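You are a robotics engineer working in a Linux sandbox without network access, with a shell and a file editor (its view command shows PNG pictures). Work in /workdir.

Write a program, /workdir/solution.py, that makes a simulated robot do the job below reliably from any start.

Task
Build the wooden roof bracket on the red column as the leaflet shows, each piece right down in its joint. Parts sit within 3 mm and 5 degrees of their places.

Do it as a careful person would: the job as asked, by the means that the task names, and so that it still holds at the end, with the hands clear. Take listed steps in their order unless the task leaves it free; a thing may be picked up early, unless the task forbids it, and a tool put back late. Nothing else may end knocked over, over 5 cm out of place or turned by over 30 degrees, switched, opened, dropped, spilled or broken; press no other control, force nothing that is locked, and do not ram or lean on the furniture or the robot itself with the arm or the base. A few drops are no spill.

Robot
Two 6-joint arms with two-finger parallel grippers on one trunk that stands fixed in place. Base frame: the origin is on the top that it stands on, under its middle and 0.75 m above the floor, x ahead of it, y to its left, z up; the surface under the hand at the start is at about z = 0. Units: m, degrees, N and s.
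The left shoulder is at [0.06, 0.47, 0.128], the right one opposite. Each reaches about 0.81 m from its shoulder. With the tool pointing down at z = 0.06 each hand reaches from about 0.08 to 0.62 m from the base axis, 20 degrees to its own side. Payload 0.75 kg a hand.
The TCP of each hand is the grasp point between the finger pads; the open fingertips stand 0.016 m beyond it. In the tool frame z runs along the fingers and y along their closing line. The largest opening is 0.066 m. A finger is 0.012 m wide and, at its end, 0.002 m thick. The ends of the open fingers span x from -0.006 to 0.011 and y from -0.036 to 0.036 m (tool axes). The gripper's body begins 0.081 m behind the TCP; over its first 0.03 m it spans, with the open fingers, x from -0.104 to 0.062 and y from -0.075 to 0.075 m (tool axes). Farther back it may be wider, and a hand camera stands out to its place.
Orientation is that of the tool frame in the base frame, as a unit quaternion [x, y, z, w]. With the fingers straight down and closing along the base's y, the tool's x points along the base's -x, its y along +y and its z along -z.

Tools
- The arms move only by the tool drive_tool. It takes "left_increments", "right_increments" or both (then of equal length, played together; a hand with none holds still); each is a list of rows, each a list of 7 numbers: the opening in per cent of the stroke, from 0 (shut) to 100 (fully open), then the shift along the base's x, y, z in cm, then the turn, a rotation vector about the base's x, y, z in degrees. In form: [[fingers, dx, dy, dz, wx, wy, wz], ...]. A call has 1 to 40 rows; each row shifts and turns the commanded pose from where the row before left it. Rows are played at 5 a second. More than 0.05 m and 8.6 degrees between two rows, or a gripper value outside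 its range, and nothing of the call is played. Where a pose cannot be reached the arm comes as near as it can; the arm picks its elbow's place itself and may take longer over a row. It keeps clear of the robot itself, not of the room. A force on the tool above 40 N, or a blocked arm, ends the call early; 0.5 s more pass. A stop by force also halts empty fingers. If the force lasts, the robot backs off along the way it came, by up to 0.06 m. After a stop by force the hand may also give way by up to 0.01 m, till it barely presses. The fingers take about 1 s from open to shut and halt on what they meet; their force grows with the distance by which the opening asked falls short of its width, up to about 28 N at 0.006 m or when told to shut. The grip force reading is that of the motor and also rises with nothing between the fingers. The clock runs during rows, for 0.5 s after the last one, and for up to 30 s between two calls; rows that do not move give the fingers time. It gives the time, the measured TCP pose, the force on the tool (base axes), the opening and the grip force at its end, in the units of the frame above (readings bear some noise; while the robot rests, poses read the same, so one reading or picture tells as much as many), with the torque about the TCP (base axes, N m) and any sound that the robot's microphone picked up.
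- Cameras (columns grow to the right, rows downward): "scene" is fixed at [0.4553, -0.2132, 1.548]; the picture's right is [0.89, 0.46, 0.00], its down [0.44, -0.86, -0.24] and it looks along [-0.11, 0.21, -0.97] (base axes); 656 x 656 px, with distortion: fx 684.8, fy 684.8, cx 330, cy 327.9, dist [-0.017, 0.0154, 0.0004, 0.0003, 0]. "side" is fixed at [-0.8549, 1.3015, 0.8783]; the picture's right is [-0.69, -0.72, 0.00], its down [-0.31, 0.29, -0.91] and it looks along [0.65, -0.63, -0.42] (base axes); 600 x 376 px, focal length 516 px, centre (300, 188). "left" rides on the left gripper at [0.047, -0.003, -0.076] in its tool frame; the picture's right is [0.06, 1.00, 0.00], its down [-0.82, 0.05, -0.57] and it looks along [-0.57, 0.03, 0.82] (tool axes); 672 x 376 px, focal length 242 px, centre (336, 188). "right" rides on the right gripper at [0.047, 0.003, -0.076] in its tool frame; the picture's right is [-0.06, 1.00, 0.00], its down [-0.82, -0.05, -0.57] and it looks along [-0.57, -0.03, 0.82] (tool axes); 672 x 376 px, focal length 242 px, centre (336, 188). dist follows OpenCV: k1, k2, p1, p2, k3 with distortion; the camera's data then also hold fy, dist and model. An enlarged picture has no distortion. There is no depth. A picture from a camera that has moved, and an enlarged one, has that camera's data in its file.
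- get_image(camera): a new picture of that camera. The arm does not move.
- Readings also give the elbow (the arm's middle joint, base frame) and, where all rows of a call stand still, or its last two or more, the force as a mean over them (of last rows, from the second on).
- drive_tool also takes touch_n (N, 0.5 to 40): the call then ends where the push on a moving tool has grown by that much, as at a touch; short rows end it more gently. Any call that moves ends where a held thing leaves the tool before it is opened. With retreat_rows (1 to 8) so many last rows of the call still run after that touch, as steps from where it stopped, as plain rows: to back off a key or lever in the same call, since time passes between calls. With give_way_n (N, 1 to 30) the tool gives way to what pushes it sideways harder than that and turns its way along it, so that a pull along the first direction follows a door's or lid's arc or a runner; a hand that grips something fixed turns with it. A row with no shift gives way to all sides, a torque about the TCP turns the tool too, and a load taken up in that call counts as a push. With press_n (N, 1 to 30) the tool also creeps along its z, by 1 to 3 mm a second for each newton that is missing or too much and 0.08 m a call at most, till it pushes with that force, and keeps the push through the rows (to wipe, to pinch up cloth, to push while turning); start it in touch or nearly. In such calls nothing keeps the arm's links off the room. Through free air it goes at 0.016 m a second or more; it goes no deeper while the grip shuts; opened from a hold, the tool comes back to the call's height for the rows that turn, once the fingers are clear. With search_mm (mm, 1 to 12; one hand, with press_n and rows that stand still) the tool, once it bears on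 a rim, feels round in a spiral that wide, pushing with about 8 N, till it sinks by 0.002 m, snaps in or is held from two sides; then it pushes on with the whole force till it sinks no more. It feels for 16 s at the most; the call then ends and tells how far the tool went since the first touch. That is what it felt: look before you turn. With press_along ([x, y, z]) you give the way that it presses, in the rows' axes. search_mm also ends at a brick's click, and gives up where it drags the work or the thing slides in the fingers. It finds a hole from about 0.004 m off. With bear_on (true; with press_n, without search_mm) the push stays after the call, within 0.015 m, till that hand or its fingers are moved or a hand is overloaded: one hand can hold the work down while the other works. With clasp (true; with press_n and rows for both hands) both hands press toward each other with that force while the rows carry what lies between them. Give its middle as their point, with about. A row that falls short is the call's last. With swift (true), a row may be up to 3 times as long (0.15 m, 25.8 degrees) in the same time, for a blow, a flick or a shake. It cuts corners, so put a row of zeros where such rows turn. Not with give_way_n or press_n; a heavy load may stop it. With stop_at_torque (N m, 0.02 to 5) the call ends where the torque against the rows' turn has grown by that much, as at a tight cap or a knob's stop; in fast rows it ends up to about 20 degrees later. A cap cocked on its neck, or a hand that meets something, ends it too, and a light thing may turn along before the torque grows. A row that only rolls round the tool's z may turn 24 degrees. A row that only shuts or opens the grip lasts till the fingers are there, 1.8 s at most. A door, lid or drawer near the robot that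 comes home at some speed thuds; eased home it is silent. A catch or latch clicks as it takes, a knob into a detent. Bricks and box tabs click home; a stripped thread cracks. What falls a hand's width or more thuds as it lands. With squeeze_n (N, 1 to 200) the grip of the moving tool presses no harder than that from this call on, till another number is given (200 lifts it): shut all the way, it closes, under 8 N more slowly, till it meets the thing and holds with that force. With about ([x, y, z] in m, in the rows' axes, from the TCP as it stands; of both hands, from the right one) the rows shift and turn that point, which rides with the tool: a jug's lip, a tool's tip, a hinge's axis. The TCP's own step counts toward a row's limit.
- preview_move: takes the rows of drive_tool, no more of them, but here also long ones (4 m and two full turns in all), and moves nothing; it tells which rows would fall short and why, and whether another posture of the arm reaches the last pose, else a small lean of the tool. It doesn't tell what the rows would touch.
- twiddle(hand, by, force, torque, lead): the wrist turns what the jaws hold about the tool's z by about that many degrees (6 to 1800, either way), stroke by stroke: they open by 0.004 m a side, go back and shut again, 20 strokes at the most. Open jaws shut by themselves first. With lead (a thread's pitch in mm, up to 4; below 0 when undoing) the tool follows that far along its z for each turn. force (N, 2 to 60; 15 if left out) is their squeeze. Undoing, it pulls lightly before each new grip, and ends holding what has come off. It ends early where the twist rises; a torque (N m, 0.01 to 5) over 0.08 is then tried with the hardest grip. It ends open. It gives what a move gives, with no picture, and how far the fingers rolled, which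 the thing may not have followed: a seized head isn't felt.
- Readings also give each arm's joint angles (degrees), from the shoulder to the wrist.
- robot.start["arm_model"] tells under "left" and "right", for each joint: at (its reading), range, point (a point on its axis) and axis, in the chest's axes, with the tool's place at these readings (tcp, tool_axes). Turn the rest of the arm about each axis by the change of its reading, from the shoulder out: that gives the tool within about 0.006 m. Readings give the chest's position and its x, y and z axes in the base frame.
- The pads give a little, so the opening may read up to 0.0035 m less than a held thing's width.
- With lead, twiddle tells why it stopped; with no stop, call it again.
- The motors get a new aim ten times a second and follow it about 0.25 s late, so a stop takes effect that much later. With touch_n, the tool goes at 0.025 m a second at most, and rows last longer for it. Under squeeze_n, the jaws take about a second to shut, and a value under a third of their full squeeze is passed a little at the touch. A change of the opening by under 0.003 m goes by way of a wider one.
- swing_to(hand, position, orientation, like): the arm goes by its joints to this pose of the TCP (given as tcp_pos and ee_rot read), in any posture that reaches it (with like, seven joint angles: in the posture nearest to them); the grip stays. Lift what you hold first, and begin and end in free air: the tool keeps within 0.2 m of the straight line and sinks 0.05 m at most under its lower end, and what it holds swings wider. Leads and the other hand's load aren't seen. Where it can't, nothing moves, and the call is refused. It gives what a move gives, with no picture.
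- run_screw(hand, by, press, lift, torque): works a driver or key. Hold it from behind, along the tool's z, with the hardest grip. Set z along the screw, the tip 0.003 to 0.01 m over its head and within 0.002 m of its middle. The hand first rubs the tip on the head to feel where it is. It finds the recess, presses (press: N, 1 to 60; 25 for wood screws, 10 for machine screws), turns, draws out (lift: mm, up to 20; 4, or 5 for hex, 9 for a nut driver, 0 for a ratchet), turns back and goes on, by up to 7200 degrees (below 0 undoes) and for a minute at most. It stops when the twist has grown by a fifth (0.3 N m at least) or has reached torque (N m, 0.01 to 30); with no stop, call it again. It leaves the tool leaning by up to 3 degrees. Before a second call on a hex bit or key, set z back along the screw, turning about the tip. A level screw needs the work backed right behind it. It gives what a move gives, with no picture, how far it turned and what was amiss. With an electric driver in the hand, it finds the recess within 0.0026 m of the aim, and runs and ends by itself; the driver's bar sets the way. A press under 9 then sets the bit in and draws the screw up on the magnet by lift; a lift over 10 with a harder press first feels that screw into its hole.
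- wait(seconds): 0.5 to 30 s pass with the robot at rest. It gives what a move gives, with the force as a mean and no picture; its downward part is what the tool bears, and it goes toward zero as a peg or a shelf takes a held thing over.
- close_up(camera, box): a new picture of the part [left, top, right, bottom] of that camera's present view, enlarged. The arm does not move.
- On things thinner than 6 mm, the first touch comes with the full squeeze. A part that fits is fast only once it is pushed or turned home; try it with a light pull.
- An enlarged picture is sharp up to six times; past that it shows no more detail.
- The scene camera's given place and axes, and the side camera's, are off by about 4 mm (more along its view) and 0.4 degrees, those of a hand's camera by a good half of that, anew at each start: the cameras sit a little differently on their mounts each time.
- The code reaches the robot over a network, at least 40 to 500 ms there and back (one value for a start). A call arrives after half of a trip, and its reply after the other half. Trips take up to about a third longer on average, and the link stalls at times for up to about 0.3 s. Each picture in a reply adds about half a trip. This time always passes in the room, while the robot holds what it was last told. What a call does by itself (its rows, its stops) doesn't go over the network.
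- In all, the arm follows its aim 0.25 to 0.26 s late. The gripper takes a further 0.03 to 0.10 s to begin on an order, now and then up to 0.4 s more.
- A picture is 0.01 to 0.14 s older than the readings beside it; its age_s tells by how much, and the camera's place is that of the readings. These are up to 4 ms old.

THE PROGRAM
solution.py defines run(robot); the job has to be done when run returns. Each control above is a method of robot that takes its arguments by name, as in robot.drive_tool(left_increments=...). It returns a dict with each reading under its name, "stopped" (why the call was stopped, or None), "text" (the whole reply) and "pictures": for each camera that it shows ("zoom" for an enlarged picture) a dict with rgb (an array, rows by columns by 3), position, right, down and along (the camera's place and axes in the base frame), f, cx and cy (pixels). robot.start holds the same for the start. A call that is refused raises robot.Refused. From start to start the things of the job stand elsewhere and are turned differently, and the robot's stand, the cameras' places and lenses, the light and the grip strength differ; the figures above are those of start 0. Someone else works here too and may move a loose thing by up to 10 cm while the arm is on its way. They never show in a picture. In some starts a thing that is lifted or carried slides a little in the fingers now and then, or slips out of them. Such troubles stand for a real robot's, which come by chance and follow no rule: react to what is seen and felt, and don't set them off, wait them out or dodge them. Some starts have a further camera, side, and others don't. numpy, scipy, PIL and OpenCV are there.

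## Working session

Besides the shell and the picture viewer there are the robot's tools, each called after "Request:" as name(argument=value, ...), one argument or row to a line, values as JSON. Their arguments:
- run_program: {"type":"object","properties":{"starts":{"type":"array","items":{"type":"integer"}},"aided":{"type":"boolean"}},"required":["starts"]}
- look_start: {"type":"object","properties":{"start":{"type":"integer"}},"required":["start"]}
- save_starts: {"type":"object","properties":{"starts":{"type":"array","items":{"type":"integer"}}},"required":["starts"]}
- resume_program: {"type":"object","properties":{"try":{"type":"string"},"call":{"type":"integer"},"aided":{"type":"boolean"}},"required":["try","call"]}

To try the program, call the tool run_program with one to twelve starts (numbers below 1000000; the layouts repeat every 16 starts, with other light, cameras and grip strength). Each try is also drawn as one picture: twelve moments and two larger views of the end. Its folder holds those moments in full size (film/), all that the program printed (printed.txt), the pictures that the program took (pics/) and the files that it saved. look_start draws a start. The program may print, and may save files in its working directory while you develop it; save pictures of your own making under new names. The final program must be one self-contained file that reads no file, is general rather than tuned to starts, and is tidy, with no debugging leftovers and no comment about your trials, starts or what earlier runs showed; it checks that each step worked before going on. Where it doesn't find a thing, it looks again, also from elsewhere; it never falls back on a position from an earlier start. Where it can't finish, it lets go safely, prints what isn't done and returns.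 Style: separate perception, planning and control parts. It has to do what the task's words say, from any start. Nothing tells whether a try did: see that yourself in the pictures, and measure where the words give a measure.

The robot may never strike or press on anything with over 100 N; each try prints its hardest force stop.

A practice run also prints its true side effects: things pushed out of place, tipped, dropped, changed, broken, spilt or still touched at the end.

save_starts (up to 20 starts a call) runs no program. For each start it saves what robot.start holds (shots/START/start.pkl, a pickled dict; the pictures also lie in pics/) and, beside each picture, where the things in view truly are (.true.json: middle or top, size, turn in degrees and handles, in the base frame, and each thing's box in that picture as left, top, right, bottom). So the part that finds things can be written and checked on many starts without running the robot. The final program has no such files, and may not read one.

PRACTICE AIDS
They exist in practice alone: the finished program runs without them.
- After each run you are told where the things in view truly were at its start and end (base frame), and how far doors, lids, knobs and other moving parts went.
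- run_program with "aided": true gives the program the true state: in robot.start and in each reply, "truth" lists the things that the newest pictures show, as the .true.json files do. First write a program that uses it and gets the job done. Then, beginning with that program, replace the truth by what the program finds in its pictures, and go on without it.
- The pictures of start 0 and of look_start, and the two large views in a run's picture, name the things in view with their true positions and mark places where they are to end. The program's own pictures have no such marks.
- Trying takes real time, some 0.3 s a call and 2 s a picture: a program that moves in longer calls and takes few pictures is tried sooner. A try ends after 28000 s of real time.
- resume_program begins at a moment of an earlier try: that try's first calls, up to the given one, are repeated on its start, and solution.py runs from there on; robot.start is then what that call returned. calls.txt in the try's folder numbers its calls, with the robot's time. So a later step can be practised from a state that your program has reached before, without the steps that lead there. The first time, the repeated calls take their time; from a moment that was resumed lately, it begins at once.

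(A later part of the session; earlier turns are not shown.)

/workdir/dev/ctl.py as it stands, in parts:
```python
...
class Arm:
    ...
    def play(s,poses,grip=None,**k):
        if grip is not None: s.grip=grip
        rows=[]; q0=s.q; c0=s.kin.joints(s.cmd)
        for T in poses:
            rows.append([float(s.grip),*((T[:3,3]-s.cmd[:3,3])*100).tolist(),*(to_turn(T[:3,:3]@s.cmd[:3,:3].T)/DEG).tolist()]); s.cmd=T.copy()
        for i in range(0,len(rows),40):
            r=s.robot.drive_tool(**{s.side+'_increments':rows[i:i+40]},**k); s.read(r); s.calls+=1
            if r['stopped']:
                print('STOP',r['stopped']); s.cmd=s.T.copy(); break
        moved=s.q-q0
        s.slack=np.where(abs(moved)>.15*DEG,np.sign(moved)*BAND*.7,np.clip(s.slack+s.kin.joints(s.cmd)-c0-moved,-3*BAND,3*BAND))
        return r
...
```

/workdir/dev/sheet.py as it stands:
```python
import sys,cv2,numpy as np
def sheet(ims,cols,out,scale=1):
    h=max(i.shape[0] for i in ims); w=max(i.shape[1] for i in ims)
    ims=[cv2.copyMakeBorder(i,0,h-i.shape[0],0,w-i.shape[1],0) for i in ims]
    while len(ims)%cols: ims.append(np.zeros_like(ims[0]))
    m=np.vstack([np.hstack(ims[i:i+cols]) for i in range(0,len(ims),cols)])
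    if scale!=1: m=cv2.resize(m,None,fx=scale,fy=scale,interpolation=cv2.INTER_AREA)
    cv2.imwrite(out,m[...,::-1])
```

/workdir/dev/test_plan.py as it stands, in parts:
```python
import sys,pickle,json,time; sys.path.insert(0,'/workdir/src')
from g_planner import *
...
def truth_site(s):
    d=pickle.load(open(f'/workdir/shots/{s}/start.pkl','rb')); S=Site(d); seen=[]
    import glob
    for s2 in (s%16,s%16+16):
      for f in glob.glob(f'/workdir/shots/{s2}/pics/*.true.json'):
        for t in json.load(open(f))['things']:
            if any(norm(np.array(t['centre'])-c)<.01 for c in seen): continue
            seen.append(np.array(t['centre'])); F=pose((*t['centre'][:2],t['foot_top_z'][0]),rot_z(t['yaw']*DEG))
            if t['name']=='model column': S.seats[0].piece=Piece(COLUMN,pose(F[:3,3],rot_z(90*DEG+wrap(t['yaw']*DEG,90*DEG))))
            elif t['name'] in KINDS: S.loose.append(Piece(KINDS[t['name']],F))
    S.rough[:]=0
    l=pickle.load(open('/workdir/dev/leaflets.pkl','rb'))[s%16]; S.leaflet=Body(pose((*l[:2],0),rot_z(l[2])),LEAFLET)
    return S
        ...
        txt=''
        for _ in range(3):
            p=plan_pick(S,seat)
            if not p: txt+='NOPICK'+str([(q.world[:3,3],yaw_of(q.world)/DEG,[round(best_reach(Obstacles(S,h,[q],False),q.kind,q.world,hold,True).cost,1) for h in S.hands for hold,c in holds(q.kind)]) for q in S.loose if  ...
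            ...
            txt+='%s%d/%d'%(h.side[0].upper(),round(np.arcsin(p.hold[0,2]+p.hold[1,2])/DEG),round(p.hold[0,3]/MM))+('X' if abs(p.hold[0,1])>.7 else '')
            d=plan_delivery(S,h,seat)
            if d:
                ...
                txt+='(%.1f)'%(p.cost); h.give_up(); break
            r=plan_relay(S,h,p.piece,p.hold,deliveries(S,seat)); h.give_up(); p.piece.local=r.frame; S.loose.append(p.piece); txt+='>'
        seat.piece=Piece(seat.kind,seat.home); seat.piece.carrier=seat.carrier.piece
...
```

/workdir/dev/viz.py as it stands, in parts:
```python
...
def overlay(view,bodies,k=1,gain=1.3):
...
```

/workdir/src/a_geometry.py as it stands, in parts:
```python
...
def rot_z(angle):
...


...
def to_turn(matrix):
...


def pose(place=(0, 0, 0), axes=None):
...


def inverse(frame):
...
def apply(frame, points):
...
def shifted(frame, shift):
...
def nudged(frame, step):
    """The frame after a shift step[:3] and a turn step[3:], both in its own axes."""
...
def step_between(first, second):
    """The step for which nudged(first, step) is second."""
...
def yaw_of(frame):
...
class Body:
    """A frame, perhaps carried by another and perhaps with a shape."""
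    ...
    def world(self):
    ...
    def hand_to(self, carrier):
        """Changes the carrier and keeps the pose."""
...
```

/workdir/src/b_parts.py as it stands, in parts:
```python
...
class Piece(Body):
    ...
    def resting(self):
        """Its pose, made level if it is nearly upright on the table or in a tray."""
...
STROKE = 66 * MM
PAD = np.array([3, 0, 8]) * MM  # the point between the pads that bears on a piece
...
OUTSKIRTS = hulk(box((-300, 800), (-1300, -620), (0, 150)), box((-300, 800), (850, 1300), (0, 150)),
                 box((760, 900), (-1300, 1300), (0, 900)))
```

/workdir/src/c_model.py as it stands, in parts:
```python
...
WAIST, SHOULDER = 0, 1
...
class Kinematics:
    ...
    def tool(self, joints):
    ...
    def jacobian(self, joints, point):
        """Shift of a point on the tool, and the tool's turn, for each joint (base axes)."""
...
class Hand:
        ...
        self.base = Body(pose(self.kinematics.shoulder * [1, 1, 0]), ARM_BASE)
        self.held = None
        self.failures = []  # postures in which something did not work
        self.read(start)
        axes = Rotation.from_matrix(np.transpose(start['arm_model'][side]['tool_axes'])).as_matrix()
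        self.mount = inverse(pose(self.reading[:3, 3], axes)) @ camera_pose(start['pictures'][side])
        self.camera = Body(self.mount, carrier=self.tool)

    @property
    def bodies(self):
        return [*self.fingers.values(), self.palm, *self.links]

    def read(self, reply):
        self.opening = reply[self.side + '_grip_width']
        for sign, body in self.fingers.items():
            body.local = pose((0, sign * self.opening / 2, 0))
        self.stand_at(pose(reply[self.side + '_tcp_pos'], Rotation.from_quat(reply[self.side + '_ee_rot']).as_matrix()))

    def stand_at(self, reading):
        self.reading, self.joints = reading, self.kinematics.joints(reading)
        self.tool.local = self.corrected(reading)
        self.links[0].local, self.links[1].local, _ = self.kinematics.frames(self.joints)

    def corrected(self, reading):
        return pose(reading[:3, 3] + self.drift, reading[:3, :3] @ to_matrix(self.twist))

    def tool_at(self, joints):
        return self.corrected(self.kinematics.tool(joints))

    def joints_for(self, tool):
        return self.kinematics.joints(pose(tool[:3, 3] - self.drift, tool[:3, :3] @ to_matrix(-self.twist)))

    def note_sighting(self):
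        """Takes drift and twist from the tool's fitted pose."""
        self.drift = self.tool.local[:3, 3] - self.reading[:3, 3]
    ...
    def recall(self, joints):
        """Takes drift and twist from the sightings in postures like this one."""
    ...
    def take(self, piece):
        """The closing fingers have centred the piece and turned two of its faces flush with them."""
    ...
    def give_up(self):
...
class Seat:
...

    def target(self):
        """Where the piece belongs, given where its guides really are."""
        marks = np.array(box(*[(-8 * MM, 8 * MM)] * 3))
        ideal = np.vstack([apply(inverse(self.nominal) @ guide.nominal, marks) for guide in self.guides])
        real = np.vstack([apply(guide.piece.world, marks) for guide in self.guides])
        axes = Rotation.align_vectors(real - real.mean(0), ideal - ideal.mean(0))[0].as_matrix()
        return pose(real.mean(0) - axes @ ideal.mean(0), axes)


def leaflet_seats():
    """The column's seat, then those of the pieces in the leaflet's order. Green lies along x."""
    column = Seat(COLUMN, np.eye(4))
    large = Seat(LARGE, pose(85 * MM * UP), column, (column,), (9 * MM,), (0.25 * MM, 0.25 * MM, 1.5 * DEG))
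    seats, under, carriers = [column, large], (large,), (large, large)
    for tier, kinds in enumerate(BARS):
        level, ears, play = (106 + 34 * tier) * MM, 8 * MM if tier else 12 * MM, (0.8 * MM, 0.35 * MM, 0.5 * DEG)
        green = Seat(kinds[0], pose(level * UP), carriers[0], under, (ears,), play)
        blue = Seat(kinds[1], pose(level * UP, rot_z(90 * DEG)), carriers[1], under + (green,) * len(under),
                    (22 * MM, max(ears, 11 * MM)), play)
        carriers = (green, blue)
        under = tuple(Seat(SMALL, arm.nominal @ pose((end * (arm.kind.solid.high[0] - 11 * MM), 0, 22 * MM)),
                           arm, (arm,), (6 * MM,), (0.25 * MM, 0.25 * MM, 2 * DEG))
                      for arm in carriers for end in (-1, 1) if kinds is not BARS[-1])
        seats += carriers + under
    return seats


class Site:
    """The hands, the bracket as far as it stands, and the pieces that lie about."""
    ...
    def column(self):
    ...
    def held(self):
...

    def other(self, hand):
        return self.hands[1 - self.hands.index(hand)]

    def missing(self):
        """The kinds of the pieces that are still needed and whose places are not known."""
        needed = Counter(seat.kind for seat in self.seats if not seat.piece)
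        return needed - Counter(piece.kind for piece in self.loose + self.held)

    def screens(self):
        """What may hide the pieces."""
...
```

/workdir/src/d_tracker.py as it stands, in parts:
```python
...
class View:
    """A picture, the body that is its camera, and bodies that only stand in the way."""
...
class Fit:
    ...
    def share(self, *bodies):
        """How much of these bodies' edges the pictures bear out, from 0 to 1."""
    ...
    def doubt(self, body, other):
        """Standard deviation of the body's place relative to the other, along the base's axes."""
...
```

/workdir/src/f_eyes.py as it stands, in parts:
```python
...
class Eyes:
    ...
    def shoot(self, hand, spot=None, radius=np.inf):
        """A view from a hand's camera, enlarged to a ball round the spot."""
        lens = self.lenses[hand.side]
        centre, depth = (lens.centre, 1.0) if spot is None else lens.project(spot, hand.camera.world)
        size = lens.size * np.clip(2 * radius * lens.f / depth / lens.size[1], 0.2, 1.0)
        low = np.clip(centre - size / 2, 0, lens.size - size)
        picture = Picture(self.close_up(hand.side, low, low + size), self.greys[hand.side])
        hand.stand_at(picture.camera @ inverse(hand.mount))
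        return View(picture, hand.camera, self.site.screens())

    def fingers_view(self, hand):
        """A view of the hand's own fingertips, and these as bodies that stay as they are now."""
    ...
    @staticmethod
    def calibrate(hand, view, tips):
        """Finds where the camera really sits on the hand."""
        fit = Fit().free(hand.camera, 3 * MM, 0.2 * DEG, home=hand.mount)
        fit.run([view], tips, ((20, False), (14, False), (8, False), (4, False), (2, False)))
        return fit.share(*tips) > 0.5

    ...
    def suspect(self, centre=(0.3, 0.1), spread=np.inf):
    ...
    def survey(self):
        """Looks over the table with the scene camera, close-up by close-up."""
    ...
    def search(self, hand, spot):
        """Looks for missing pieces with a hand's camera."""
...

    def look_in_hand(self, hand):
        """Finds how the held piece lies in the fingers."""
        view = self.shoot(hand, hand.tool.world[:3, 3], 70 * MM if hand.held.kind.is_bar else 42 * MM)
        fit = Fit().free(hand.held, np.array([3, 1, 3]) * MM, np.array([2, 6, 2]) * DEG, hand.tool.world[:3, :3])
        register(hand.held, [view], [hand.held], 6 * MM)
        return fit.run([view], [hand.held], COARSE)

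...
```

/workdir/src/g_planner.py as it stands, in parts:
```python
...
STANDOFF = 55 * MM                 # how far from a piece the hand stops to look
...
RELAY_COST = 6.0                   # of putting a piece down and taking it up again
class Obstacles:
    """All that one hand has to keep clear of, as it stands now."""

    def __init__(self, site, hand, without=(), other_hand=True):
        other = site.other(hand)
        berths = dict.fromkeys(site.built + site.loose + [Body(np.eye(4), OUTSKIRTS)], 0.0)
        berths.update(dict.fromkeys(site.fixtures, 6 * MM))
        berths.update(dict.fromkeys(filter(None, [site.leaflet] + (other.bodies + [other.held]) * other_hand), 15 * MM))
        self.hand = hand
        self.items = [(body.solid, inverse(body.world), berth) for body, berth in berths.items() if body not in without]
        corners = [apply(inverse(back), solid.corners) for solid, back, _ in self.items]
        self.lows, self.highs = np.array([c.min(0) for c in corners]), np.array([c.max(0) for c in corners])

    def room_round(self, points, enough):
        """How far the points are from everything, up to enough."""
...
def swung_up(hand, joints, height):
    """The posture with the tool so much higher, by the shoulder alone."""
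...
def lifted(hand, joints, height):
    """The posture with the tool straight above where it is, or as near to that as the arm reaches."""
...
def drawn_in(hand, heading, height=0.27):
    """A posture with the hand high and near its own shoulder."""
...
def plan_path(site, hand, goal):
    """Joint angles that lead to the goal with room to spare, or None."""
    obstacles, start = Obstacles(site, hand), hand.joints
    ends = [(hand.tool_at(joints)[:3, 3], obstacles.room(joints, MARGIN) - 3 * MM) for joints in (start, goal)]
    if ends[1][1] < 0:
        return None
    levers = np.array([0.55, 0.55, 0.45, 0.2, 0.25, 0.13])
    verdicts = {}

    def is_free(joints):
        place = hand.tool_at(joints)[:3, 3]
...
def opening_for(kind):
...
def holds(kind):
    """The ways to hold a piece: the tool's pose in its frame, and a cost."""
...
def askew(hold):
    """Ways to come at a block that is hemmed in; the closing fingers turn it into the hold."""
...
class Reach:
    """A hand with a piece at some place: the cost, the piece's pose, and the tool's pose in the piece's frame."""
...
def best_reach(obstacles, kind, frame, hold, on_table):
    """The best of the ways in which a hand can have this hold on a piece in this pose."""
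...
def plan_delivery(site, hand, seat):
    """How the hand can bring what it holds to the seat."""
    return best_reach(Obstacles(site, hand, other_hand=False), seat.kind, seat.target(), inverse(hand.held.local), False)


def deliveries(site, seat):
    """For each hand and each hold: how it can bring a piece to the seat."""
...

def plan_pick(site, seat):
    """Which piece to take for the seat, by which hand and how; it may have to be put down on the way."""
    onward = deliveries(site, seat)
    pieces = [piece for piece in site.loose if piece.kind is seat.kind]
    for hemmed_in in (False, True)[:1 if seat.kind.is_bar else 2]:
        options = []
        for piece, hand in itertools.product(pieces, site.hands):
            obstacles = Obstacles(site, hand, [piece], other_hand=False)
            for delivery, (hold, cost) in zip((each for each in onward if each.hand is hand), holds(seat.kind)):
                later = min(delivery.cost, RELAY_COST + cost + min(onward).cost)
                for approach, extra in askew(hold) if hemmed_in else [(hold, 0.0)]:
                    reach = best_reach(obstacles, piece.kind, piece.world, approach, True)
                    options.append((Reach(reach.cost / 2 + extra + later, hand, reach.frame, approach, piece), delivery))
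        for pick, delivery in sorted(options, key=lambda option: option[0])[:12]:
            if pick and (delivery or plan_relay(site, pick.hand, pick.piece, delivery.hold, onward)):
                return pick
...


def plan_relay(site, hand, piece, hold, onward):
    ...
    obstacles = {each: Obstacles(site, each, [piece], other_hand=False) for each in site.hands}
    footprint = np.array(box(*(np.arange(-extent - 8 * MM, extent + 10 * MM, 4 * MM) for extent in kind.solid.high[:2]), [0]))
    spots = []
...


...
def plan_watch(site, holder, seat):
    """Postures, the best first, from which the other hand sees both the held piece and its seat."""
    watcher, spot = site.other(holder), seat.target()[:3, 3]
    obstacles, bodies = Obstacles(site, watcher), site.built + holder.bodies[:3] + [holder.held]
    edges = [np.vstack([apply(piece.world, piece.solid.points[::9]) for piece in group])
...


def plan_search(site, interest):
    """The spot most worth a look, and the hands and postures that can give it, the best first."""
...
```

```bash
cd /workdir/src
python3 - <<'E'
t=open('g_planner.py').read()
t=t.replace('''    """All that one hand has to keep clear of, as it stands now."""

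    def __init__(self, site, hand, without=(), other_hand=True):
        other = site.other(hand)
        berths = dict.fromkeys(site.built + site.loose + [Body(np.eye(4), OUTSKIRTS)], 0.0)
''','''    """All that one hand has to keep clear of: now, or when the turn of a later seat has come."""

    def __init__(self, site, hand, without=(), other_hand=False, by=None):
        other = site.other(hand)
        to_come = [Body(site.target(seat), seat.kind.solid) for seat in site.empty[:site.empty.index(by) if by else 0]]
        berths = dict.fromkeys(site.built + site.loose + to_come + [Body(np.eye(4), OUTSKIRTS)], 0.0)
''')
t=t.replace(", other_hand=False)",")").replace("def __init__(self, site, hand, without=(), by=None)","def __init__(self, site, hand, without=(), other_hand=False, by=None)")
t=t.replace("obstacles, start = Obstacles(site, hand), hand.joints","obstacles, start = Obstacles(site, hand, other_hand=True), hand.joints")
t=t.replace("obstacles, bodies = Obstacles(site, watcher), site.built","obstacles, bodies = Obstacles(site, watcher, other_hand=True), site.built")
t=t.replace("seat.target()","site.target(seat)")
t=t.replace('''        obstacles = Obstacles(site, hand)
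        for hold, cost in holds(seat.kind):''','''        obstacles = Obstacles(site, hand, by=seat)
        for hold, cost in holds(seat.kind):''')
a=t.index("def plan_pick(site, seat):"); b=t.index("    footprint = ")
t=t[:a]+'''def best_pick(site, seat, pieces):
    """Which of these pieces to take for the seat, by which hand and how; it may have to be put down on the way."""
    onward = deliveries(site, seat)
    for hemmed_in in (False, True)[:1 if seat.kind.is_bar else 2]:
        options = []
        for piece, hand in itertools.product(pieces, site.hands):
            obstacles = Obstacles(site, hand, [piece])
            can_wait = 8 * min(0.25, norm(piece.middle - site.column.middle))
            for delivery, (hold, cost) in zip((each for each in onward if each.hand is hand), holds(seat.kind)):
                direct = bool(delivery) and seat is site.empty[0]
                later = can_wait + (delivery.cost if direct else RELAY_COST + cost + min(onward).cost)
                for approach, extra in askew(hold) if hemmed_in else [(hold, 0.0)]:
                    reach = best_reach(obstacles, piece.kind, piece.world, approach, True)
                    options.append((Reach(reach.cost / 2 + extra + later, hand, reach.frame, approach, piece), hold, direct))
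        for pick, hold, direct in sorted(options, key=lambda option: option[0])[:12]:
            if pick and (direct or plan_relay(site, pick.hand, pick.piece, hold, seat)):
                return pick
    return Reach(np.inf)


def is_at_risk(site, piece):
    """Whether the bracket will be in the way of taking this piece once the next seat is filled."""
    if len(site.empty) < 2 or norm(piece.middle - site.column.middle) > 0.3:
        return False
    return not any(best_reach(obstacles, piece.kind, piece.world, hold, True).cost + cost < 3.5
                   for obstacles in (Obstacles(site, hand, [piece], by=site.empty[1]) for hand in site.hands)
                   for hold, cost in holds(piece.kind))


def plan_pick(site):
    """The piece to take next: one that is about to be shut in, or else one for the next seat."""
    seat = site.empty[0]
    for piece in site.loose:
        if is_at_risk(site, piece) and (pick := best_pick(site, site.seat_for(piece.kind), [piece])):
            return pick
    return best_pick(site, seat, [piece for piece in site.loose if piece.kind is seat.kind])


def plan_relay(site, hand, piece, hold, seat):
    """Where to put a piece down so that it can be taken from there to the seat."""
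    onward, kind = sorted(filter(None, deliveries(site, seat)))[:10], piece.kind
    obstacles = {each: Obstacles(site, each, [piece], by=seat) for each in site.hands}
'''+t[b:]
open('g_planner.py','w').write(t)

t=open('c_model.py').read()
a=t.index("    def target(self):"); b=t.index("def leaflet_seats")
t=t[:a].rstrip()+"\n\n\n"+t[b:]
t=t.replace('''    def other(self, hand):''','''    @property
    def empty(self):
        return [seat for seat in self.seats if not seat.piece]

    def seat_for(self, kind):
        """The next seat if it takes this kind, or else the last one that does."""
        return next(seat for seat in self.empty[:1] + self.empty[::-1] if seat.kind is kind)

    def target(self, seat):
        """Where a seat's piece belongs, given where its guides really are."""
        if not all(guide.piece for guide in seat.guides):
            return self.column.world @ seat.nominal
        marks = np.array(box(*[(-8 * MM, 8 * MM)] * 3))
        ideal = np.vstack([apply(inverse(seat.nominal) @ guide.nominal, marks) for guide in seat.guides])
        real = np.vstack([apply(guide.piece.world, marks) for guide in seat.guides])
        axes = Rotation.align_vectors(real - real.mean(0), ideal - ideal.mean(0))[0].as_matrix()
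        return pose(real.mean(0) - axes @ ideal.mean(0), axes)

    def other(self, hand):''')
t=t.replace("Counter(seat.kind for seat in self.seats if not seat.piece)","Counter(seat.kind for seat in self.empty)")
open('c_model.py','w').write(t)
E
cat > h_drive.py <<'E'
from g_planner import *

# =============================================================================================
# Control: one arm
# =============================================================================================


class Setback(Exception):
    """Something did not work, and the step has to be begun anew."""


class Drive:
    """Moves one arm. Each joint rests anywhere within a band of friction round its aim;
    the slack is where in that band it is taken to be."""

    def __init__(self, robot, hand):
        self.robot, self.hand, self.kinematics = robot, hand, hand.kinematics
        self.aim, self.command = hand.joints, hand.reading
        self.slack = np.zeros(6)
        self.opening = STROKE

    @property
    def band(self):
        reach = norm(self.hand.reading[:2, 3] - self.kinematics.shoulder[:2])
        return np.array([0.12, 0.15 + 0.75 * reach, 0.22, 0.13, 0.13, 0.14]) * DEG

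    def play(self, aims, stride=0.03):
        """Sends the arm through these aims, in rows no longer than the stride."""
        hand, rows = self.hand, []
        joints, aim = hand.joints, self.aim
        for goal in aims:
            count = 1
            while True:
                tools = [self.command] + [self.kinematics.tool(each) for each in np.linspace(self.aim, goal, count + 1)[1:]]
                steps = np.array([np.r_[after[:3, 3] - before[:3, 3], to_turn(after[:3, :3] @ before[:3, :3].T)]
                                  for before, after in zip(tools, tools[1:])])
                excess = max(norm(steps[:, :3], axis=1).max() / stride, norm(steps[:, 3:], axis=1).max() / (8 * DEG))
                if excess <= 1:
                    break
                count = max(count + 1, int(count * excess))
            rows += [[100 * self.opening / STROKE, *step[:3] * 100, *step[3:] / DEG] for step in steps]
            self.aim, self.command = goal, tools[-1]
        for first in range(0, len(rows), 40):
            reply = self.robot.drive_tool(**{hand.side + '_increments': np.array(rows[first:first + 40]).tolist()})
            hand.read(reply)
            if reply['stopped']:
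                self.aim, self.command, self.slack = hand.joints, hand.reading, np.zeros(6)
                raise Setback(f'the {hand.side} arm was stopped: {reply["stopped"]}')
        moved = hand.joints - joints
        self.slack = np.where(np.abs(moved) > 0.15 * DEG, np.sign(moved) * self.band, self.slack + self.aim - aim - moved)
        if hand.held and self.opening == 0 and hand.opening < 8 * MM:
            raise Setback(f'the {hand.held.kind.name} has slipped out')

    def grip(self, opening):
        self.opening = opening
        self.play([self.aim])

    def follow(self, path, stride=0.03):
        """Goes through these postures, allowing for sag and friction."""
        sag = self.aim - self.hand.joints - self.slack
        last = path[-1] - (path[-2] if len(path) > 1 else self.hand.joints)
        lead = np.clip(last / (0.3 * DEG), -1, 1) * self.band
        self.play([joints + sag for joints in path[:-1]] + [path[-1] + sag + lead], stride)
        self.slack = np.where(np.abs(last) > DEG, lead, self.slack)

    def nudge(self, change):
        """Turns some joints a little; one that has stuck is pushed harder than before."""
        way, band = np.sign(change), self.band
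        push = np.maximum(band + np.abs(change), way * self.slack + np.maximum(0.07 * DEG, 0.6 * np.abs(change)))
        push = np.minimum(push, np.abs(change) + 3 * band + 0.2 * DEG)
        slack = np.where(way != 0, way * push, np.clip(self.slack, -0.4 * band, 0.4 * band))
        self.play([self.aim + slack - self.slack], 0.01)

    def misfit(self, body, goal, tolerance, on_arc):
        """How far a body on the tool is from its goal, and what each joint does about that (in tolerances).

        On the arc, it only has to be where the shoulder alone will bring it down to the goal.
        """
        now = body.world
        error = np.r_[goal[:3, 3] - now[:3, 3], to_turn(goal[:3, :3] @ now[:3, :3].T)]
        effect = self.kinematics.jacobian(self.hand.joints, now[:3, 3])
        shear = np.eye(6)
        if on_arc:
            shear[:, 2] = -effect[:, SHOULDER] / effect[2, SHOULDER]
            shear[2, 2] = 1
        weigh = block_diag(goal[:3, :3].T, goal[:3, :3].T) @ shear / tolerance[:, None]
        return weigh @ error, weigh @ effect

    @staticmethod
    def within(error, factor=1.0):
        return max(norm(error[:2]), *np.abs(error[2:])) <= factor

    def settle(self, body, goal, tolerance, on_arc=False, tries=12):
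        """Brings a body on the tool to its goal, stirring as few joints as will do."""
        for _ in range(tries):
            error, effect = self.misfit(body, goal, tolerance, on_arc)
            if self.within(error):
                return True
            best_cost, best = np.inf, None
            for chosen in map(np.array, itertools.islice(itertools.product((False, True), repeat=6), 1, None)):
                own = effect[:, chosen] * DEG
                turn = np.linalg.solve(own.T @ own + 0.5 * np.eye(chosen.sum()), own.T @ error)
                cost = np.sum((error - own @ turn) ** 2) + 0.5 * turn @ turn + np.sum((0.06 * own) ** 2 + 0.01)
                if cost < best_cost:
                    best_cost, best = cost, np.zeros(6)
                    best[chosen] = 0.9 * turn * DEG
            self.nudge(best)
        return self.within(self.misfit(body, goal, tolerance, on_arc)[0])

    def sink(self, body, level, step=3 * MM):
        """Lowers a body on the tool to a level by the shoulder alone; False if it is held up on the way."""
        stuck = 0
        while (left := body.world[2, 3] - level) > 0.6 * MM and stuck < 3:
            lever = -self.kinematics.jacobian(self.hand.joints, body.world[:3, 3])[2, SHOULDER]
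            self.nudge(np.eye(6)[SHOULDER] * min(left, step) / lever)
            stuck = stuck + 1 if body.world[2, 3] - level > left - 0.4 * MM else 0
        return stuck < 3

    def rise(self, height):
        """Lifts the tool by the shoulder alone."""
        self.follow([swung_up(self.hand, self.hand.joints, height)], 0.01)
E
cat > i_job.py <<'E'
from h_drive import *

# =============================================================================================
# Control: the job
# =============================================================================================


def tolerances(shift_mm, turn_degrees):
    return np.r_[np.array(shift_mm) * MM, np.array(turn_degrees) * DEG]


ROUGHLY = tolerances((2.0, 2.0, 3.0), (3, 4, 3))
FOR_GRASP = tolerances((1.5, 2.0, 1.3), (2.5, 4, 3))
FOR_BLOCK = tolerances((0.5, 0.5, 1.5), (1.2, 1.2, 1.2))
FOR_BAR = tolerances((0.5, 0.5, 1.5), (1.2, 0.6, 0.4))


class Job:
    def __init__(self, robot):
        self.site = Site(robot.start)
        self.eyes = Eyes(robot, self.site)
        self.drives = {hand: Drive(robot, hand) for hand in self.site.hands}

    def build(self):
        self.eyes.suspect()
        for hand in self.site.hands:
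            self.calibrate(hand)
        self.take_stock()
        setbacks = 0
        while self.site.empty and setbacks < 6:
            try:
                self.advance()
            except Setback as setback:
                print('Setback:', setback)
                setbacks += 1
                raise
        for hand in self.site.hands:
            self.rest(hand)

    def advance(self):
        site, seat = self.site, self.site.empty[0]
        if not site.held:
            pick = plan_pick(site)
            if not pick:
                raise Setback(f'no {seat.kind.name} can be reached')
            self.pick(pick)
        hand = next(hand for hand in site.hands if hand.held)
        if hand.held.kind is seat.kind and (delivery := plan_delivery(site, hand, seat)):
            self.fit_in(hand, seat, delivery)
        elif relay := plan_relay(site, hand, hand.held, inverse(hand.held.local), site.seat_for(hand.held.kind)):
            self.put_down(hand, relay)
        else:
            raise Setback(f'there is no place for the {hand.held.kind.name}')

    # Getting about

    def travel(self, hand, goal, make_way=True):
        """Takes a hand to a posture; the other one makes way if it has to."""
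        path = plan_path(self.site, hand, goal)
        if path is None and make_way:
            self.rest(self.site.other(hand))
            path = plan_path(self.site, hand, goal)
        if path is None:
            raise Setback(f'the {hand.side} hand finds no way')
        self.drives[hand].follow(path[1:])
        hand.recall(goal)

    def rest(self, hand, heading=15 * DEG):
        goal = drawn_in(hand, hand.outward * heading)
        if norm(goal - hand.joints) > 5 * DEG:
            self.travel(hand, goal, make_way=False)

    def calibrate(self, hand):
        self.eyes.calibrate(hand, *self.eyes.fingers_view(hand))

    def take_stock(self):
        """Looks for what is missing: first with the scene camera, then with the hands' own."""
        site = self.site
        for hand in site.hands:
            self.rest(hand, 100 * DEG)
        self.eyes.survey()
        for _ in range(10):
            if not site.missing():
                break
            spot, options = plan_search(site, self.eyes.interest)
            for hand, joints in options[:1]:
                self.travel(hand, joints)
                self.eyes.search(hand, spot)

    # Taking and putting down

    def pick(self, plan):
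        site, hand, piece = self.site, plan.hand, plan.piece
        drive, hold = self.drives[hand], inverse(piece.world) @ plan.frame @ plan.hold
        radius = np.inf if piece.kind.is_bar else 0.08

        def grasp(back=0.0):
            return nudged(piece.world @ hold, np.array([0, 0, -back, 0, 0, 0]))

        def check(fit):
            if fit.share(piece) < 0.4:
                raise Setback(f'the {piece.kind.name} is not where it was')

        drive.opening = opening_for(piece.kind)
        self.travel(hand, hand.joints_for(grasp(STANDOFF)))
        check(self.eyes.look([hand], grasp()[:3, 3], radius, fresh=True))
        near = piece.solid.high[2] - apply(hold, PAD)[2] + 13 * MM
        drive.follow([hand.joints_for(grasp(near))], 0.015)
        check(self.eyes.look([hand], grasp()[:3, 3], radius * 0.7))
        drive.settle(hand.tool, grasp(near), ROUGHLY, tries=4)
        drive.follow([hand.joints_for(grasp(MM))], 0.008)
        drive.settle(hand.tool, grasp(), FOR_GRASP, tries=4)
        drive.grip(0.0)
        if abs(hand.opening - piece.kind.width) > 4 * MM:
            raise Setback(f'the fingers have missed the {piece.kind.name}')
        site.loose.remove(piece)
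        hand.take(piece)
        drive.follow([lifted(hand, hand.joints, 50 * MM)], 0.015)
        self.eyes.look_in_hand(hand)

    def put_down(self, hand, plan):
        drive, piece = self.drives[hand], hand.held
        self.travel(hand, hand.joints_for(shifted(plan.frame @ plan.hold, 45 * MM * UP)))
        self.eyes.look([hand], plan.frame[:3, 3], np.inf, fresh=True)
        drive.follow([hand.joints_for(shifted(plan.frame, 10 * MM * UP) @ inverse(piece.local))], 0.015)
        drive.sink(piece, -6 * MM, 4 * MM)
        self.site.loose.append(hand.give_up())
        piece.local = piece.resting()
        drive.grip(opening_for(piece.kind))
        drive.follow([lifted(hand, hand.joints, STANDOFF)], 0.015)

    # Fitting a piece into the bracket

    def fit_in(self, hand, seat, plan):
        site, drive, piece = self.site, self.drives[hand], hand.held
        turn = pose(axes=rot_z(2 * np.pi / seat.kind.symmetry
                               * np.round((yaw_of(plan.frame) - yaw_of(site.target(seat))) * seat.kind.symmetry / (2 * np.pi))))
        piece.local = piece.local @ inverse(turn)
        radius = 70 * MM if seat.kind.is_bar else 45 * MM
        tolerance = FOR_BAR if seat.kind.is_bar else FOR_BLOCK

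        def posture(height):
            gate = hand.joints_for(shifted(site.target(seat), seat.gates[0] * UP) @ inverse(piece.local))
            return swung_up(hand, gate, height)

        def look(**options):
            fit = self.eyes.look(hands, site.target(seat)[:3, 3] + 12 * MM * UP, **options)
            if fit.share(*site.built) < 0.3 or fit.share(piece) < 0.3:
                raise Setback('the bracket is not where it was')
            return fit

        self.travel(hand, posture(35 * MM))
        hands = self.post_watcher(hand, seat) + [hand]
        look(radius=radius + 35 * MM, fresh=True)
        drive.follow([posture(9 * MM)], 0.01)
        look(radius=radius)
        for gate, below in zip(seat.gates, seat.gates[1:] + (-3 * MM,)):
            for _ in range(6):
                goal = self.gate_pose(hand, seat, gate)
                if drive.within(drive.misfit(piece, goal, tolerance, True)[0], 1.4):
                    break
                drive.settle(piece, goal, tolerance, on_arc=True)
                look(radius=radius)
            drive.sink(piece, site.target(seat)[2, 3] + below + 4 * MM)
            look(radius=radius)
        seat.piece = hand.give_up()
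        piece.hand_to(seat.carrier.piece)
        drive.grip(opening_for(piece.kind))
        drive.rise(45 * MM)
        look(radius=radius, unsure=piece)
        error = step_between(site.target(seat), piece.world)
        if np.abs(error[:3]).max() > 1.5 * MM:
            raise Setback(f'the {piece.kind.name} is not down in its joint')

    def gate_pose(self, hand, seat, gate):
        """The pose, just above a gate, from which the shoulder alone lowers the held piece through it."""
        entering = shifted(self.site.target(seat), (gate - MM) * UP) @ inverse(hand.held.local)
        return hand.tool_at(swung_up(hand, hand.joints_for(entering), 4.5 * MM)) @ hand.held.local

    def post_watcher(self, holder, seat):
        """Brings the other hand to where it sees the joint from the side, if it can get there."""
        watcher = self.site.other(holder)
        self.drives[watcher].opening = STROKE
        for joints in plan_watch(self.site, holder, seat)[:4]:
            if path := plan_path(self.site, watcher, joints):
                self.drives[watcher].follow(path[1:])
                watcher.recall(joints)
                return [watcher]
        return []


def run(robot):
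    Job(robot).build()
E
cd /workdir; cat > dev/hooks.py <<'E'
"""Dev only: logs and overlays for the job."""
import sys; sys.path.insert(0,'/workdir/src'); sys.path.insert(0,'/workdir/dev')
import time,pickle,os,traceback
import i_job as J, f_eyes, h_drive, d_tracker
from i_job import *
from viz import overlay
from sheet import sheet
np.set_printoptions(precision=1,suppress=True,linewidth=200)
LOG=open('log.txt','w',buffering=1); T0=time.time(); N=[0]; CALLS=[0]; CTX={}
def log(*a): print('%4d c%-4d'%(time.time()-T0,CALLS[0]),*a,file=LOG)
U=np.r_[[MM]*3,[DEG]*3]
class Counting:
    def __init__(s,r): s._r=r; s.start=r.start; s.Refused=r.Refused
    def __getattr__(s,k):
        f=getattr(s._r,k)
        def g(**kw):
            CALLS[0]+=1; r=f(**kw)
            if k=='drive_tool' and (r['stopped'] or 'short' in r['text'] or 'thud' in r['text'] or 'sound' in r['text']): log('TEXT',' | '.join(l for l in r['text'].split('\n') if not l.startswith(('left_','right_','chest','t:')))[:300])
            if 'truth' in r and r['truth']: CTX['truth']=r['truth']
            return r
        return g
def wrap_(cls,name,after=None,before=None):
    f=getattr(cls,name)
    def g(*a,**k):
        if before: before(*a,**k)
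        r=f(*a,**k)
        if after: after(r,*a,**k)
        return r
    setattr(cls,name,g)
def save(tag,fit):
    N[0]+=1; bodies=[b for b in fit.expected]
    if bodies and fit.views: sheet([overlay(v,bodies,gain=1.2) for v in fit.views],len(fit.views),'v%03d_%s.jpg'%(N[0],tag))
    return N[0]
def after_look(fit,eyes,hands,spot,radius,fresh=False,unsure=None):
    S=eyes.site; n=save('look',fit); txt=''
    for h in hands:
        txt+=' %s d%s t%s'%(h.side[0],h.drift/MM,h.twist/DEG)
        if h.held: txt+=' held %.2f'%fit.share(h.held)
    b=[p for p in S.built if p in fit.expected]; l=[p for p in S.loose if p in fit.expected]
    if l: txt+=' loose %.2f'%fit.share(min(l,key=lambda p:norm(p.middle-spot)))
    if b: txt+=' built %.2f'%fit.share(*b)
    if S.held and S.empty and S.column and norm(S.held[0].middle-S.column.middle)<.3:
        e=step_between(S.target(S.empty[0]),S.held[0].world)/U; txt+=' ERR %s sd%s'%(e,fit.doubt(S.held[0],S.empty[0].carrier.piece)/MM*10)
    if unsure is not None:
        for s in S.seats:
            if s.piece is unsure: txt+=' SEAT %s %.2f'%(step_between(S.target(s),unsure.world)/U,fit.share(unsure))
    if len(S.built)>1 and b: txt+=' L%s'%(step_between(S.seats[1].home,S.seats[1].piece.local)[3:]/DEG)
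    log(' v%d'%n,'F' if fresh else ' ',txt)
wrap_(Eyes,'look',after_look)
def after_inhand(fit,eyes,hand):
    h=inverse(hand.held.local); log(' v%d inhand %.2f pad'%(save('inhand',fit),fit.share(hand.held)),apply(h,PAD)/MM,'axis y',h[:3,1]/DEG,'w %.1f'%(hand.opening/MM))
wrap_(Eyes,'look_in_hand',after_inhand)
def after_take(r,eyes,view,slack):
    S=eyes.site; N[0]+=1; im=overlay(view,S.built+S.loose) if S.built+S.loose else view.picture.rgb
    sheet([im],1,'v%03d_find.jpg'%N[0]); log(' v%d found'%N[0],len(S.loose),'missing',{k.name:v for k,v in S.missing().items()})
    sheet([np.dstack([S.rough*255,np.clip(eyes.interest*100,0,255),0*S.rough]).astype(np.uint8)],1,'v%03d_map.png'%N[0])
wrap_(Eyes,'take_in',after_take)
wrap_(Job,'calibrate',lambda r,j,h:log('calib',h.side,step_between(h.mount,h.camera.local)/U))
wrap_(Job,'pick',None,lambda j,p:log('PICK',p.hand.side,p.piece.kind.name,p.piece.middle*1000,'cost %.1f'%p.cost,'tool z',p.hold[:3,2]/DEG))
wrap_(Job,'put_down',None,lambda j,h,p:log('PUT',h.side,p.frame[:3,3]*1000))
wrap_(Job,'fit_in',None,lambda j,h,s,p:log('FIT',h.side,j.site.seats.index(s),s.kind.name,p.frame[:3,3]*1000,'cost %.1f'%p.cost))
wrap_(Job,'travel',lambda r,j,h,g,**k:log(' travel',h.side,'off',(h.reading[:3,3]-h.kinematics.tool(g)[:3,3])/MM))
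def b_settle(d,*a,**k): CTX['c']=CALLS[0]; CTX['trace']=[]
def a_settle(r,d,body,goal,tol,on_arc=False,tries=0):
    if CALLS[0]>CTX['c']: log(' settle',CALLS[0]-CTX['c'],r,d.misfit(body,goal,tol,on_arc)[0])
wrap_(Drive,'settle',a_settle,b_settle)
wrap_(Drive,'sink',lambda r,d,b,l,*a:log(' sink',CALLS[0]-CTX['c'],r,'%.1f'%((b.world[2,3]-l)/MM)),b_settle)
MOVES=[]
def b_play(d,aims,*a): CTX['pre']=(d.hand.side,d.hand.joints.copy(),d.aim.copy(),d.slack.copy())
wrap_(Drive,'play',lambda r,d,aims,*a:MOVES.append(CTX['pre']+(d.hand.joints.copy(),d.aim.copy(),len(aims))),b_play)
def run(robot):
    job=Job(Counting(robot))
    try: job.build()
    except Exception: log(traceback.format_exc()[-900:]); print(traceback.format_exc()[-400:])
    pickle.dump(MOVES,open('moves.pkl','wb')); log('END cpu',time.process_time(),'built',len(job.site.built)-1); print('built',len(job.site.built)-1,'calls',CALLS[0],'real s',round(time.time()-T0))
E
cat > solution.py <<'E'
import sys; sys.path.insert(0,'/workdir/dev')
from hooks import run
E
sed -i "s/p=plan_pick(S,seat)/p=plan_pick(S)/; s/d=plan_delivery(S,h,seat)/d=p.piece.kind is seat.kind and plan_delivery(S,h,seat)/; s/plan_relay(S,h,p.piece,p.hold,deliveries(S,seat))/plan_relay(S,h,p.piece,p.hold,S.seat_for(p.piece.kind))/; s/range(3):/range(5):/" dev/test_plan.py
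python3 dev/test_plan.py 0 4 10 > /tmp/p1.txt 2>&1 & python3 dev/test_plan.py 8 11 12  > /tmp/p2.txt 2>&1; wait; cat /tmp/p1.txt /tmp/p2.txt | grep -v missing
```

```text
   R30/-1(4.2) L10/-41(3.5) L10/-41(2.8) L0/3(2.6) L0/3(2.5) L30/-1(3.7) L30/-1(3.8) L0/-20(3.4) L10/-21(3.7) R20/0(3.5) R0/3>L10/2(3.1) R0/3>L10/2(3.4) R30/0X(6.4) L20/-28(2.7) L10/-26(3.4) 13s
   R0/3(3.2) L10/-41(3.9) L40/-46(5.5) R10/2(2.4) R10/2(3.3) R10/2(3.3) R0/3(3.1) L10/-21(3.9) L0/-20>R10/-21(3.4) R0/3(3.2) R20/0(3.6) R40/-3(4.7) R20/0X(5.9) L20/-28(3.3) L0/-25>R10/-26(3.3) 11s
   R0/3(3.3) L10/-41(3.9) L30/-44(5.4) R10/2(2.9) L10/2(3.2) R10/2(3.5) R0/3(3.2) L10/-21(3.9) R-12/0X>L0/-20>R10/-21(3.8) R0/3(3.1) L20/0(3.7) R30/-1(3.9) R20/0(3.6) L20/-28(3.8) L0/-25>R10/-26(3.6) 14s
   L20/0(3.8) L10/-41(3.5) L0/-40(3.3) L0/3(2.4) L10/2(3.2) L0/3(3.4) L30/-1(3.7) L0/-20(3.4) L10/-21(3.7) R40/0X(6.7) R0/3>L10/2(3.0) R0/3>L10/2(3.2) R30/-1(4.0) L0/-25(2.7) L10/-26(3.4) 12s
   L0/3(2.2) L10/-41(3.5) L0/-40(3.7) L-12/5(2.3) L20/0(2.6) L10/2(3.2) L40/0X(7.1) L0/-20(3.4) L10/-21(3.5) R40/-3(4.2) R0/3>L10/2(3.0) R0/3>L10/2(3.2) R40/-3>L10/2(3.1) L20/-28(2.5) L10/-26(3.2) 11s
   R10/2(3.1) L10/-41(3.8) L10/-41(3.8) R10/2(2.5) L10/2(2.7) L20/0(3.1) R10/2(3.1) L10/-21(3.8) L10/-21(3.8) R10/2(3.1) R30/-1(4.0) R-24/6(3.9) R30/0X(6.3) L10/-26(3.3) L10/-26(3.6) 8s
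```

Request:
run_program(
  starts=[1],
  aided=true,
)

```text
start 1: the program ran to its end; ended at 24 s after 12 calls; force stops 0; side effects: none; picture: runs/018_start1/film.png
truly, at the start (base frame, m): model column middle [0.293, 0.042, 0.047], turned -156.0 degrees; large block middle [0.338, -0.24, 0.021], turned 130.0 degrees; short green arm middle [0.278, 0.408, 0.018], turned 1.0 degrees; short blue arm middle [0.281, 0.27, 0.018], turned 1.0 degrees; small block middle [0.352, -0.316, 0.014], turned 149.0 degrees; small block middle [0.248, -0.42, 0.01], turned 19.0 degrees; small block middle [0.335, 0.156, 0.01], turned 176.0 degrees; small block middle [0.488, -0.275, 0.01], turned 173.0 degrees; long green arm middle [0.28, 0.316, 0.018], turned 1.0 degrees; long blue arm middle [0.356, 0.571, 0.014], turned 171.0 degrees; small block middle [0.168, 0.017, 0.01], turned -50.0 degrees; small block middle [0.476, -0.389, 0.01], turned 179.0 degrees; small block middle [0.045, -0.305, 0.01], turned -102.0 degrees; small block middle [0.094, -0.189, 0.01], turned 172.0 degrees; green beam middle [0.282, 0.224, 0.015], turned 1.0 degrees; blue beam middle [0.287, 0.361, 0.015], turned 1.0 degrees
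truly, at the end (base frame, m): model column middle [0.293, 0.042, 0.047], turned -156.0 degrees; large block middle [0.338, -0.24, 0.021], turned 130.0 degrees; short green arm middle [0.278, 0.408, 0.018], turned 1.0 degrees; short blue arm middle [0.281, 0.27, 0.018], turned 1.0 degrees; small block middle [0.352, -0.316, 0.014], turned 149.0 degrees; small block middle [0.248, -0.42, 0.01], turned 19.0 degrees; small block middle [0.335, 0.156, 0.01], turned 176.0 degrees; small block middle [0.488, -0.275, 0.01], turned 173.0 degrees; long green arm middle [0.28, 0.316, 0.018], turned 1.0 degrees; long blue arm middle [0.356, 0.571, 0.014], turned 171.0 degrees; small block middle [0.168, 0.017, 0.01], turned -50.0 degrees; small block middle [0.476, -0.389, 0.01], turned 179.0 degrees; small block middle [0.045, -0.305, 0.01], turned -102.0 degrees; small block middle [0.094, -0.189, 0.01], turned 172.0 degrees; green beam middle [0.282, 0.224, 0.015], turned 1.0 degrees; blue beam middle [0.287, 0.361, 0.015], turned 1.0 degrees
Setback: the large block is not where it was
/hooks.py", line 26, in g
    r=f(*a,**k)
  File "/workdir/src/i_job.py", line 106, in pick
    check(self.eyes.look([hand], grasp()[:3, 3], radius, fresh=True))
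    ~~~~~^^^^^^^^^^^^^^^^^^^^^^^^^^^^^^^^^^^^^^^^^^^^^^^^^^^^^^^^^^^^
  File "/workdir/src/i_job.py", line 102, in check
    raise Setback(f'the {piece.kind.name} is not where it was')
h_drive.Setback: the large block is not where it was

built 0 calls 12 real s 26
```

```bash
cd /workdir/runs/018_start1; ls; head -20 log.txt | cut -c1-220
```

```text
calls.txt
film
film.png
log.txt
moves.pkl
pics
printed.txt
solution.py
v001_find.jpg
v001_map.png
   1 c1    calib left [ 2.4 -0.2  0.5 -0.1  0.1 -0.1]
   1 c2    calib right [ 1.   1.9 -1.8 -0.  -0.   0.1]
   4 c3     travel left off [-0.5 -0.3 -1.7]
   7 c4     travel right off [ 0.3 -1.   0.3]
  19 c10    v1 found 15 missing {}
  19 c10   PICK right large block [ 327.7 -236.    18.4] cost 3.5 tool z [  9.9   0.  -56.4]
  25 c11    travel right off [-1.1 -2.   3.4]
  26 c12    v2 F  r d[0. 0. 0.] t[0. 0. 0.]
  26 c12   Traceback (most recent call last):
  File "/workdir/dev/hooks.py", line 73, in run
    try: job.build()
         ~~~~~~~~~^^
  File "/workdir/src/i_job.py", line 32, in build
    self.advance()
    ~~~~~~~~~~~~^^
  File "/workdir/src/i_job.py", line 46, in advance
    self.pick(pick)
    ~~~~~~~~~^^^^^^
  File "/workdir/dev/hooks.py", line 26, in g
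    r=f(*a,**k)
```

```bash
cd /workdir/src; python3 - <<'E'
t=open('f_eyes.py').read()
t=t.replace("return View(picture, hand.camera, self.site.screens())","return View(picture, hand.camera, [body for body in self.site.screens() if body is not hand.palm])")
open('f_eyes.py','w').write(t)
E
```

```text
(no output)
```

Request:
run_program(
  starts=[1],
  aided=true,
)

```text
start 1: the program ran to its end; ended at 62 s after 52 calls; force stops 0; side effects: none; picture: runs/019_start1/film.png
truly, at the start (base frame, m): model column middle [0.293, 0.042, 0.047], turned -156.0 degrees; large block middle [0.338, -0.24, 0.021], turned 130.0 degrees; short green arm middle [0.278, 0.408, 0.018], turned 1.0 degrees; short blue arm middle [0.281, 0.27, 0.018], turned 1.0 degrees; small block middle [0.352, -0.316, 0.014], turned 149.0 degrees; small block middle [0.248, -0.42, 0.01], turned 19.0 degrees; small block middle [0.335, 0.156, 0.01], turned 176.0 degrees; small block middle [0.488, -0.275, 0.01], turned 173.0 degrees; long green arm middle [0.28, 0.316, 0.018], turned 1.0 degrees; long blue arm middle [0.356, 0.571, 0.014], turned 171.0 degrees; small block middle [0.168, 0.017, 0.01], turned -50.0 degrees; small block middle [0.476, -0.389, 0.01], turned 179.0 degrees; small block middle [0.045, -0.305, 0.01], turned -102.0 degrees; small block middle [0.094, -0.189, 0.01], turned 172.0 degrees; green beam middle [0.282, 0.224, 0.015], turned 1.0 degrees; blue beam middle [0.287, 0.361, 0.015], turned 1.0 degrees
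truly, at the end (base frame, m): model column middle [0.293, 0.042, 0.047], turned -156.0 degrees; large block middle [0.293, 0.042, 0.102], turned 114.0 degrees; short green arm middle [0.278, 0.408, 0.018], turned 1.0 degrees; short blue arm middle [0.281, 0.27, 0.018], turned 1.0 degrees; small block middle [0.352, -0.316, 0.014], turned 149.0 degrees; small block middle [0.248, -0.42, 0.01], turned 19.0 degrees; small block middle [0.335, 0.156, 0.01], turned 176.0 degrees; small block middle [0.488, -0.275, 0.01], turned 173.0 degrees; long green arm middle [0.28, 0.316, 0.018], turned 1.0 degrees; long blue arm middle [0.356, 0.571, 0.014], turned 171.0 degrees; small block middle [0.168, 0.017, 0.01], turned -50.0 degrees; small block middle [0.476, -0.389, 0.01], turned 179.0 degrees; small block middle [0.045, -0.305, 0.01], turned -102.0 degrees; small block middle [0.094, -0.189, 0.01], turned 172.0 degrees; green beam middle [0.282, 0.224, 0.015], turned 1.0 degrees; blue beam middle [0.287, 0.361, 0.015], turned 1.0 degrees
Setback: the large block is not down in its joint
f.advance()
    ~~~~~~~~~~~~^^
  File "/workdir/src/i_job.py", line 49, in advance
    self.fit_in(hand, seat, delivery)
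    ~~~~~~~~~~~^^^^^^^^^^^^^^^^^^^^^^
  File "/workdir/dev/hooks.py", line 26, in g
    r=f(*a,**k)
  File "/workdir/src/i_job.py", line 173, in fit_in
    raise Setback(f'the {piece.kind.name} is not down in its joint')
h_drive.Setback: the large block is not down in its joint

built 1 calls 52 real s 69
```

```bash
cd /workdir; cat > dev/show.py <<'E'
import sys,glob,cv2; sys.path.insert(0,'/workdir/dev')
from sheet import sheet
d=glob.glob('/workdir/runs/%03d_start%s'%(int(sys.argv[1].split(':')[0]),sys.argv[1].split(':')[1] if ':' in sys.argv[1] else '*'))[0]
ims=[]
for n in sys.argv[2:]:
    for f in glob.glob(d+'/v%03d_*.jpg'%int(n)):
        im=cv2.imread(f)[...,::-1]
        if im.shape[0]>400: im=cv2.resize(im,None,fx=376/im.shape[0],fy=376/im.shape[0],interpolation=cv2.INTER_AREA)
        ims+=[im[:,i:i+672] for i in range(0,im.shape[1],672)]
sheet(ims,2,'/tmp/a.png',0.85 if len(ims)>4 else 1)
E
sed -n '6,/Traceback/p' runs/019_start1/log.txt | cut -c1-240; python3 dev/show.py 19 2 4 5 6 12 13
```

```text
  19 c10   PICK right large block [ 327.7 -236.    18.4] cost 3.5 tool z [  9.9   0.  -56.4]
  25 c11    travel right off [-1.9 -0.8  3.6]
  26 c12    v2 F  r d[-7.1 -0.3 -3.3] t[ 1.   1.8 -2.6] loose 0.91
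  28 c14    v3    r d[-7.7 -0.1 -3.7] t[ 1.   1.8 -2.6] loose 0.86
  29 c16    settle 2 True [-0.7  0.  -0.4  0.   0.1  0.1]
  32 c20    settle 3 True [-0.6 -0.1 -0.5 -0.   0.1  0.1]
  36 c23    v4 inhand 0.83 pad [-0.7  0.1 15.7] axis y [-0.2 57.3 -0.1] w 55.5
  36 c23   FIT right 1 large block [281.5  46.3  85. ] cost 1.1
  38 c24    travel right off [-4.6 -0.3 -2.9]
  46 c27    v5 F  l d[-8.9  5.6  0.1] t[ 1.  -0.8 -2.2] r d[-5.4 -0.5 -0.5] t[ 1.9 -0.  -2.8] held 0.91 loose 0.67 built 0.93 ERR [ 0.6  0.1 45.  -4.1 -1.   0.6] sd[0.8 1.  0.8]
  49 c30    v6    l d[-9.5  5.3  0.4] t[ 0.8 -0.8 -2.3] r d[-5.6 -0.3 -0.4] t[ 2.   0.1 -2.8] held 0.79 loose 0.67 built 0.95 ERR [-0.3 -1.8 16.4 -0.8 -0.6 -0. ] sd[0.6 0.9 0.6]
  56 c38    settle 8 True [-0.2  0.6 -0.1 -0.1  0.1  0.2]
  58 c40    v7    l d[-10.    5.4   0.6] t[ 0.6 -0.7 -2.5] r d[-5.6 -0.6 -0.3] t[ 2.   0.1 -3. ] held 0.82 loose 0.25 built 0.95 ERR [ 0.1 -0.6 12.9 -0.2 -0.5 -0.2] sd[0.6 1.  0.7]
  62 c46    sink 6 False 5.9
  64 c48    v8    l d[-10.1   5.3   0.6] t[ 0.6 -0.7 -2.5] r d[-5.7 -0.6 -0.5] t[ 1.9  0.  -2.9] held 0.84 loose 0.00 built 0.95 ERR [ 0.5 -0.6  7.4  0.3  0.3  0.1] sd[0.6 1.1 0.9]
  68 c52    v9    l d[-10.2   4.7   2.7] t[ 0.6 -0.2 -2.2] r d[-5.6 -0.3  1. ] t[ 2.1  0.3 -2.7] loose 0.81 built 0.62 SEAT [-0.1  0.5  2.   0.4  0.1 -0.5] 0.61 L[ 0.4  0.1 -0.5]
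  68 c52   Traceback (most recent call last):
```

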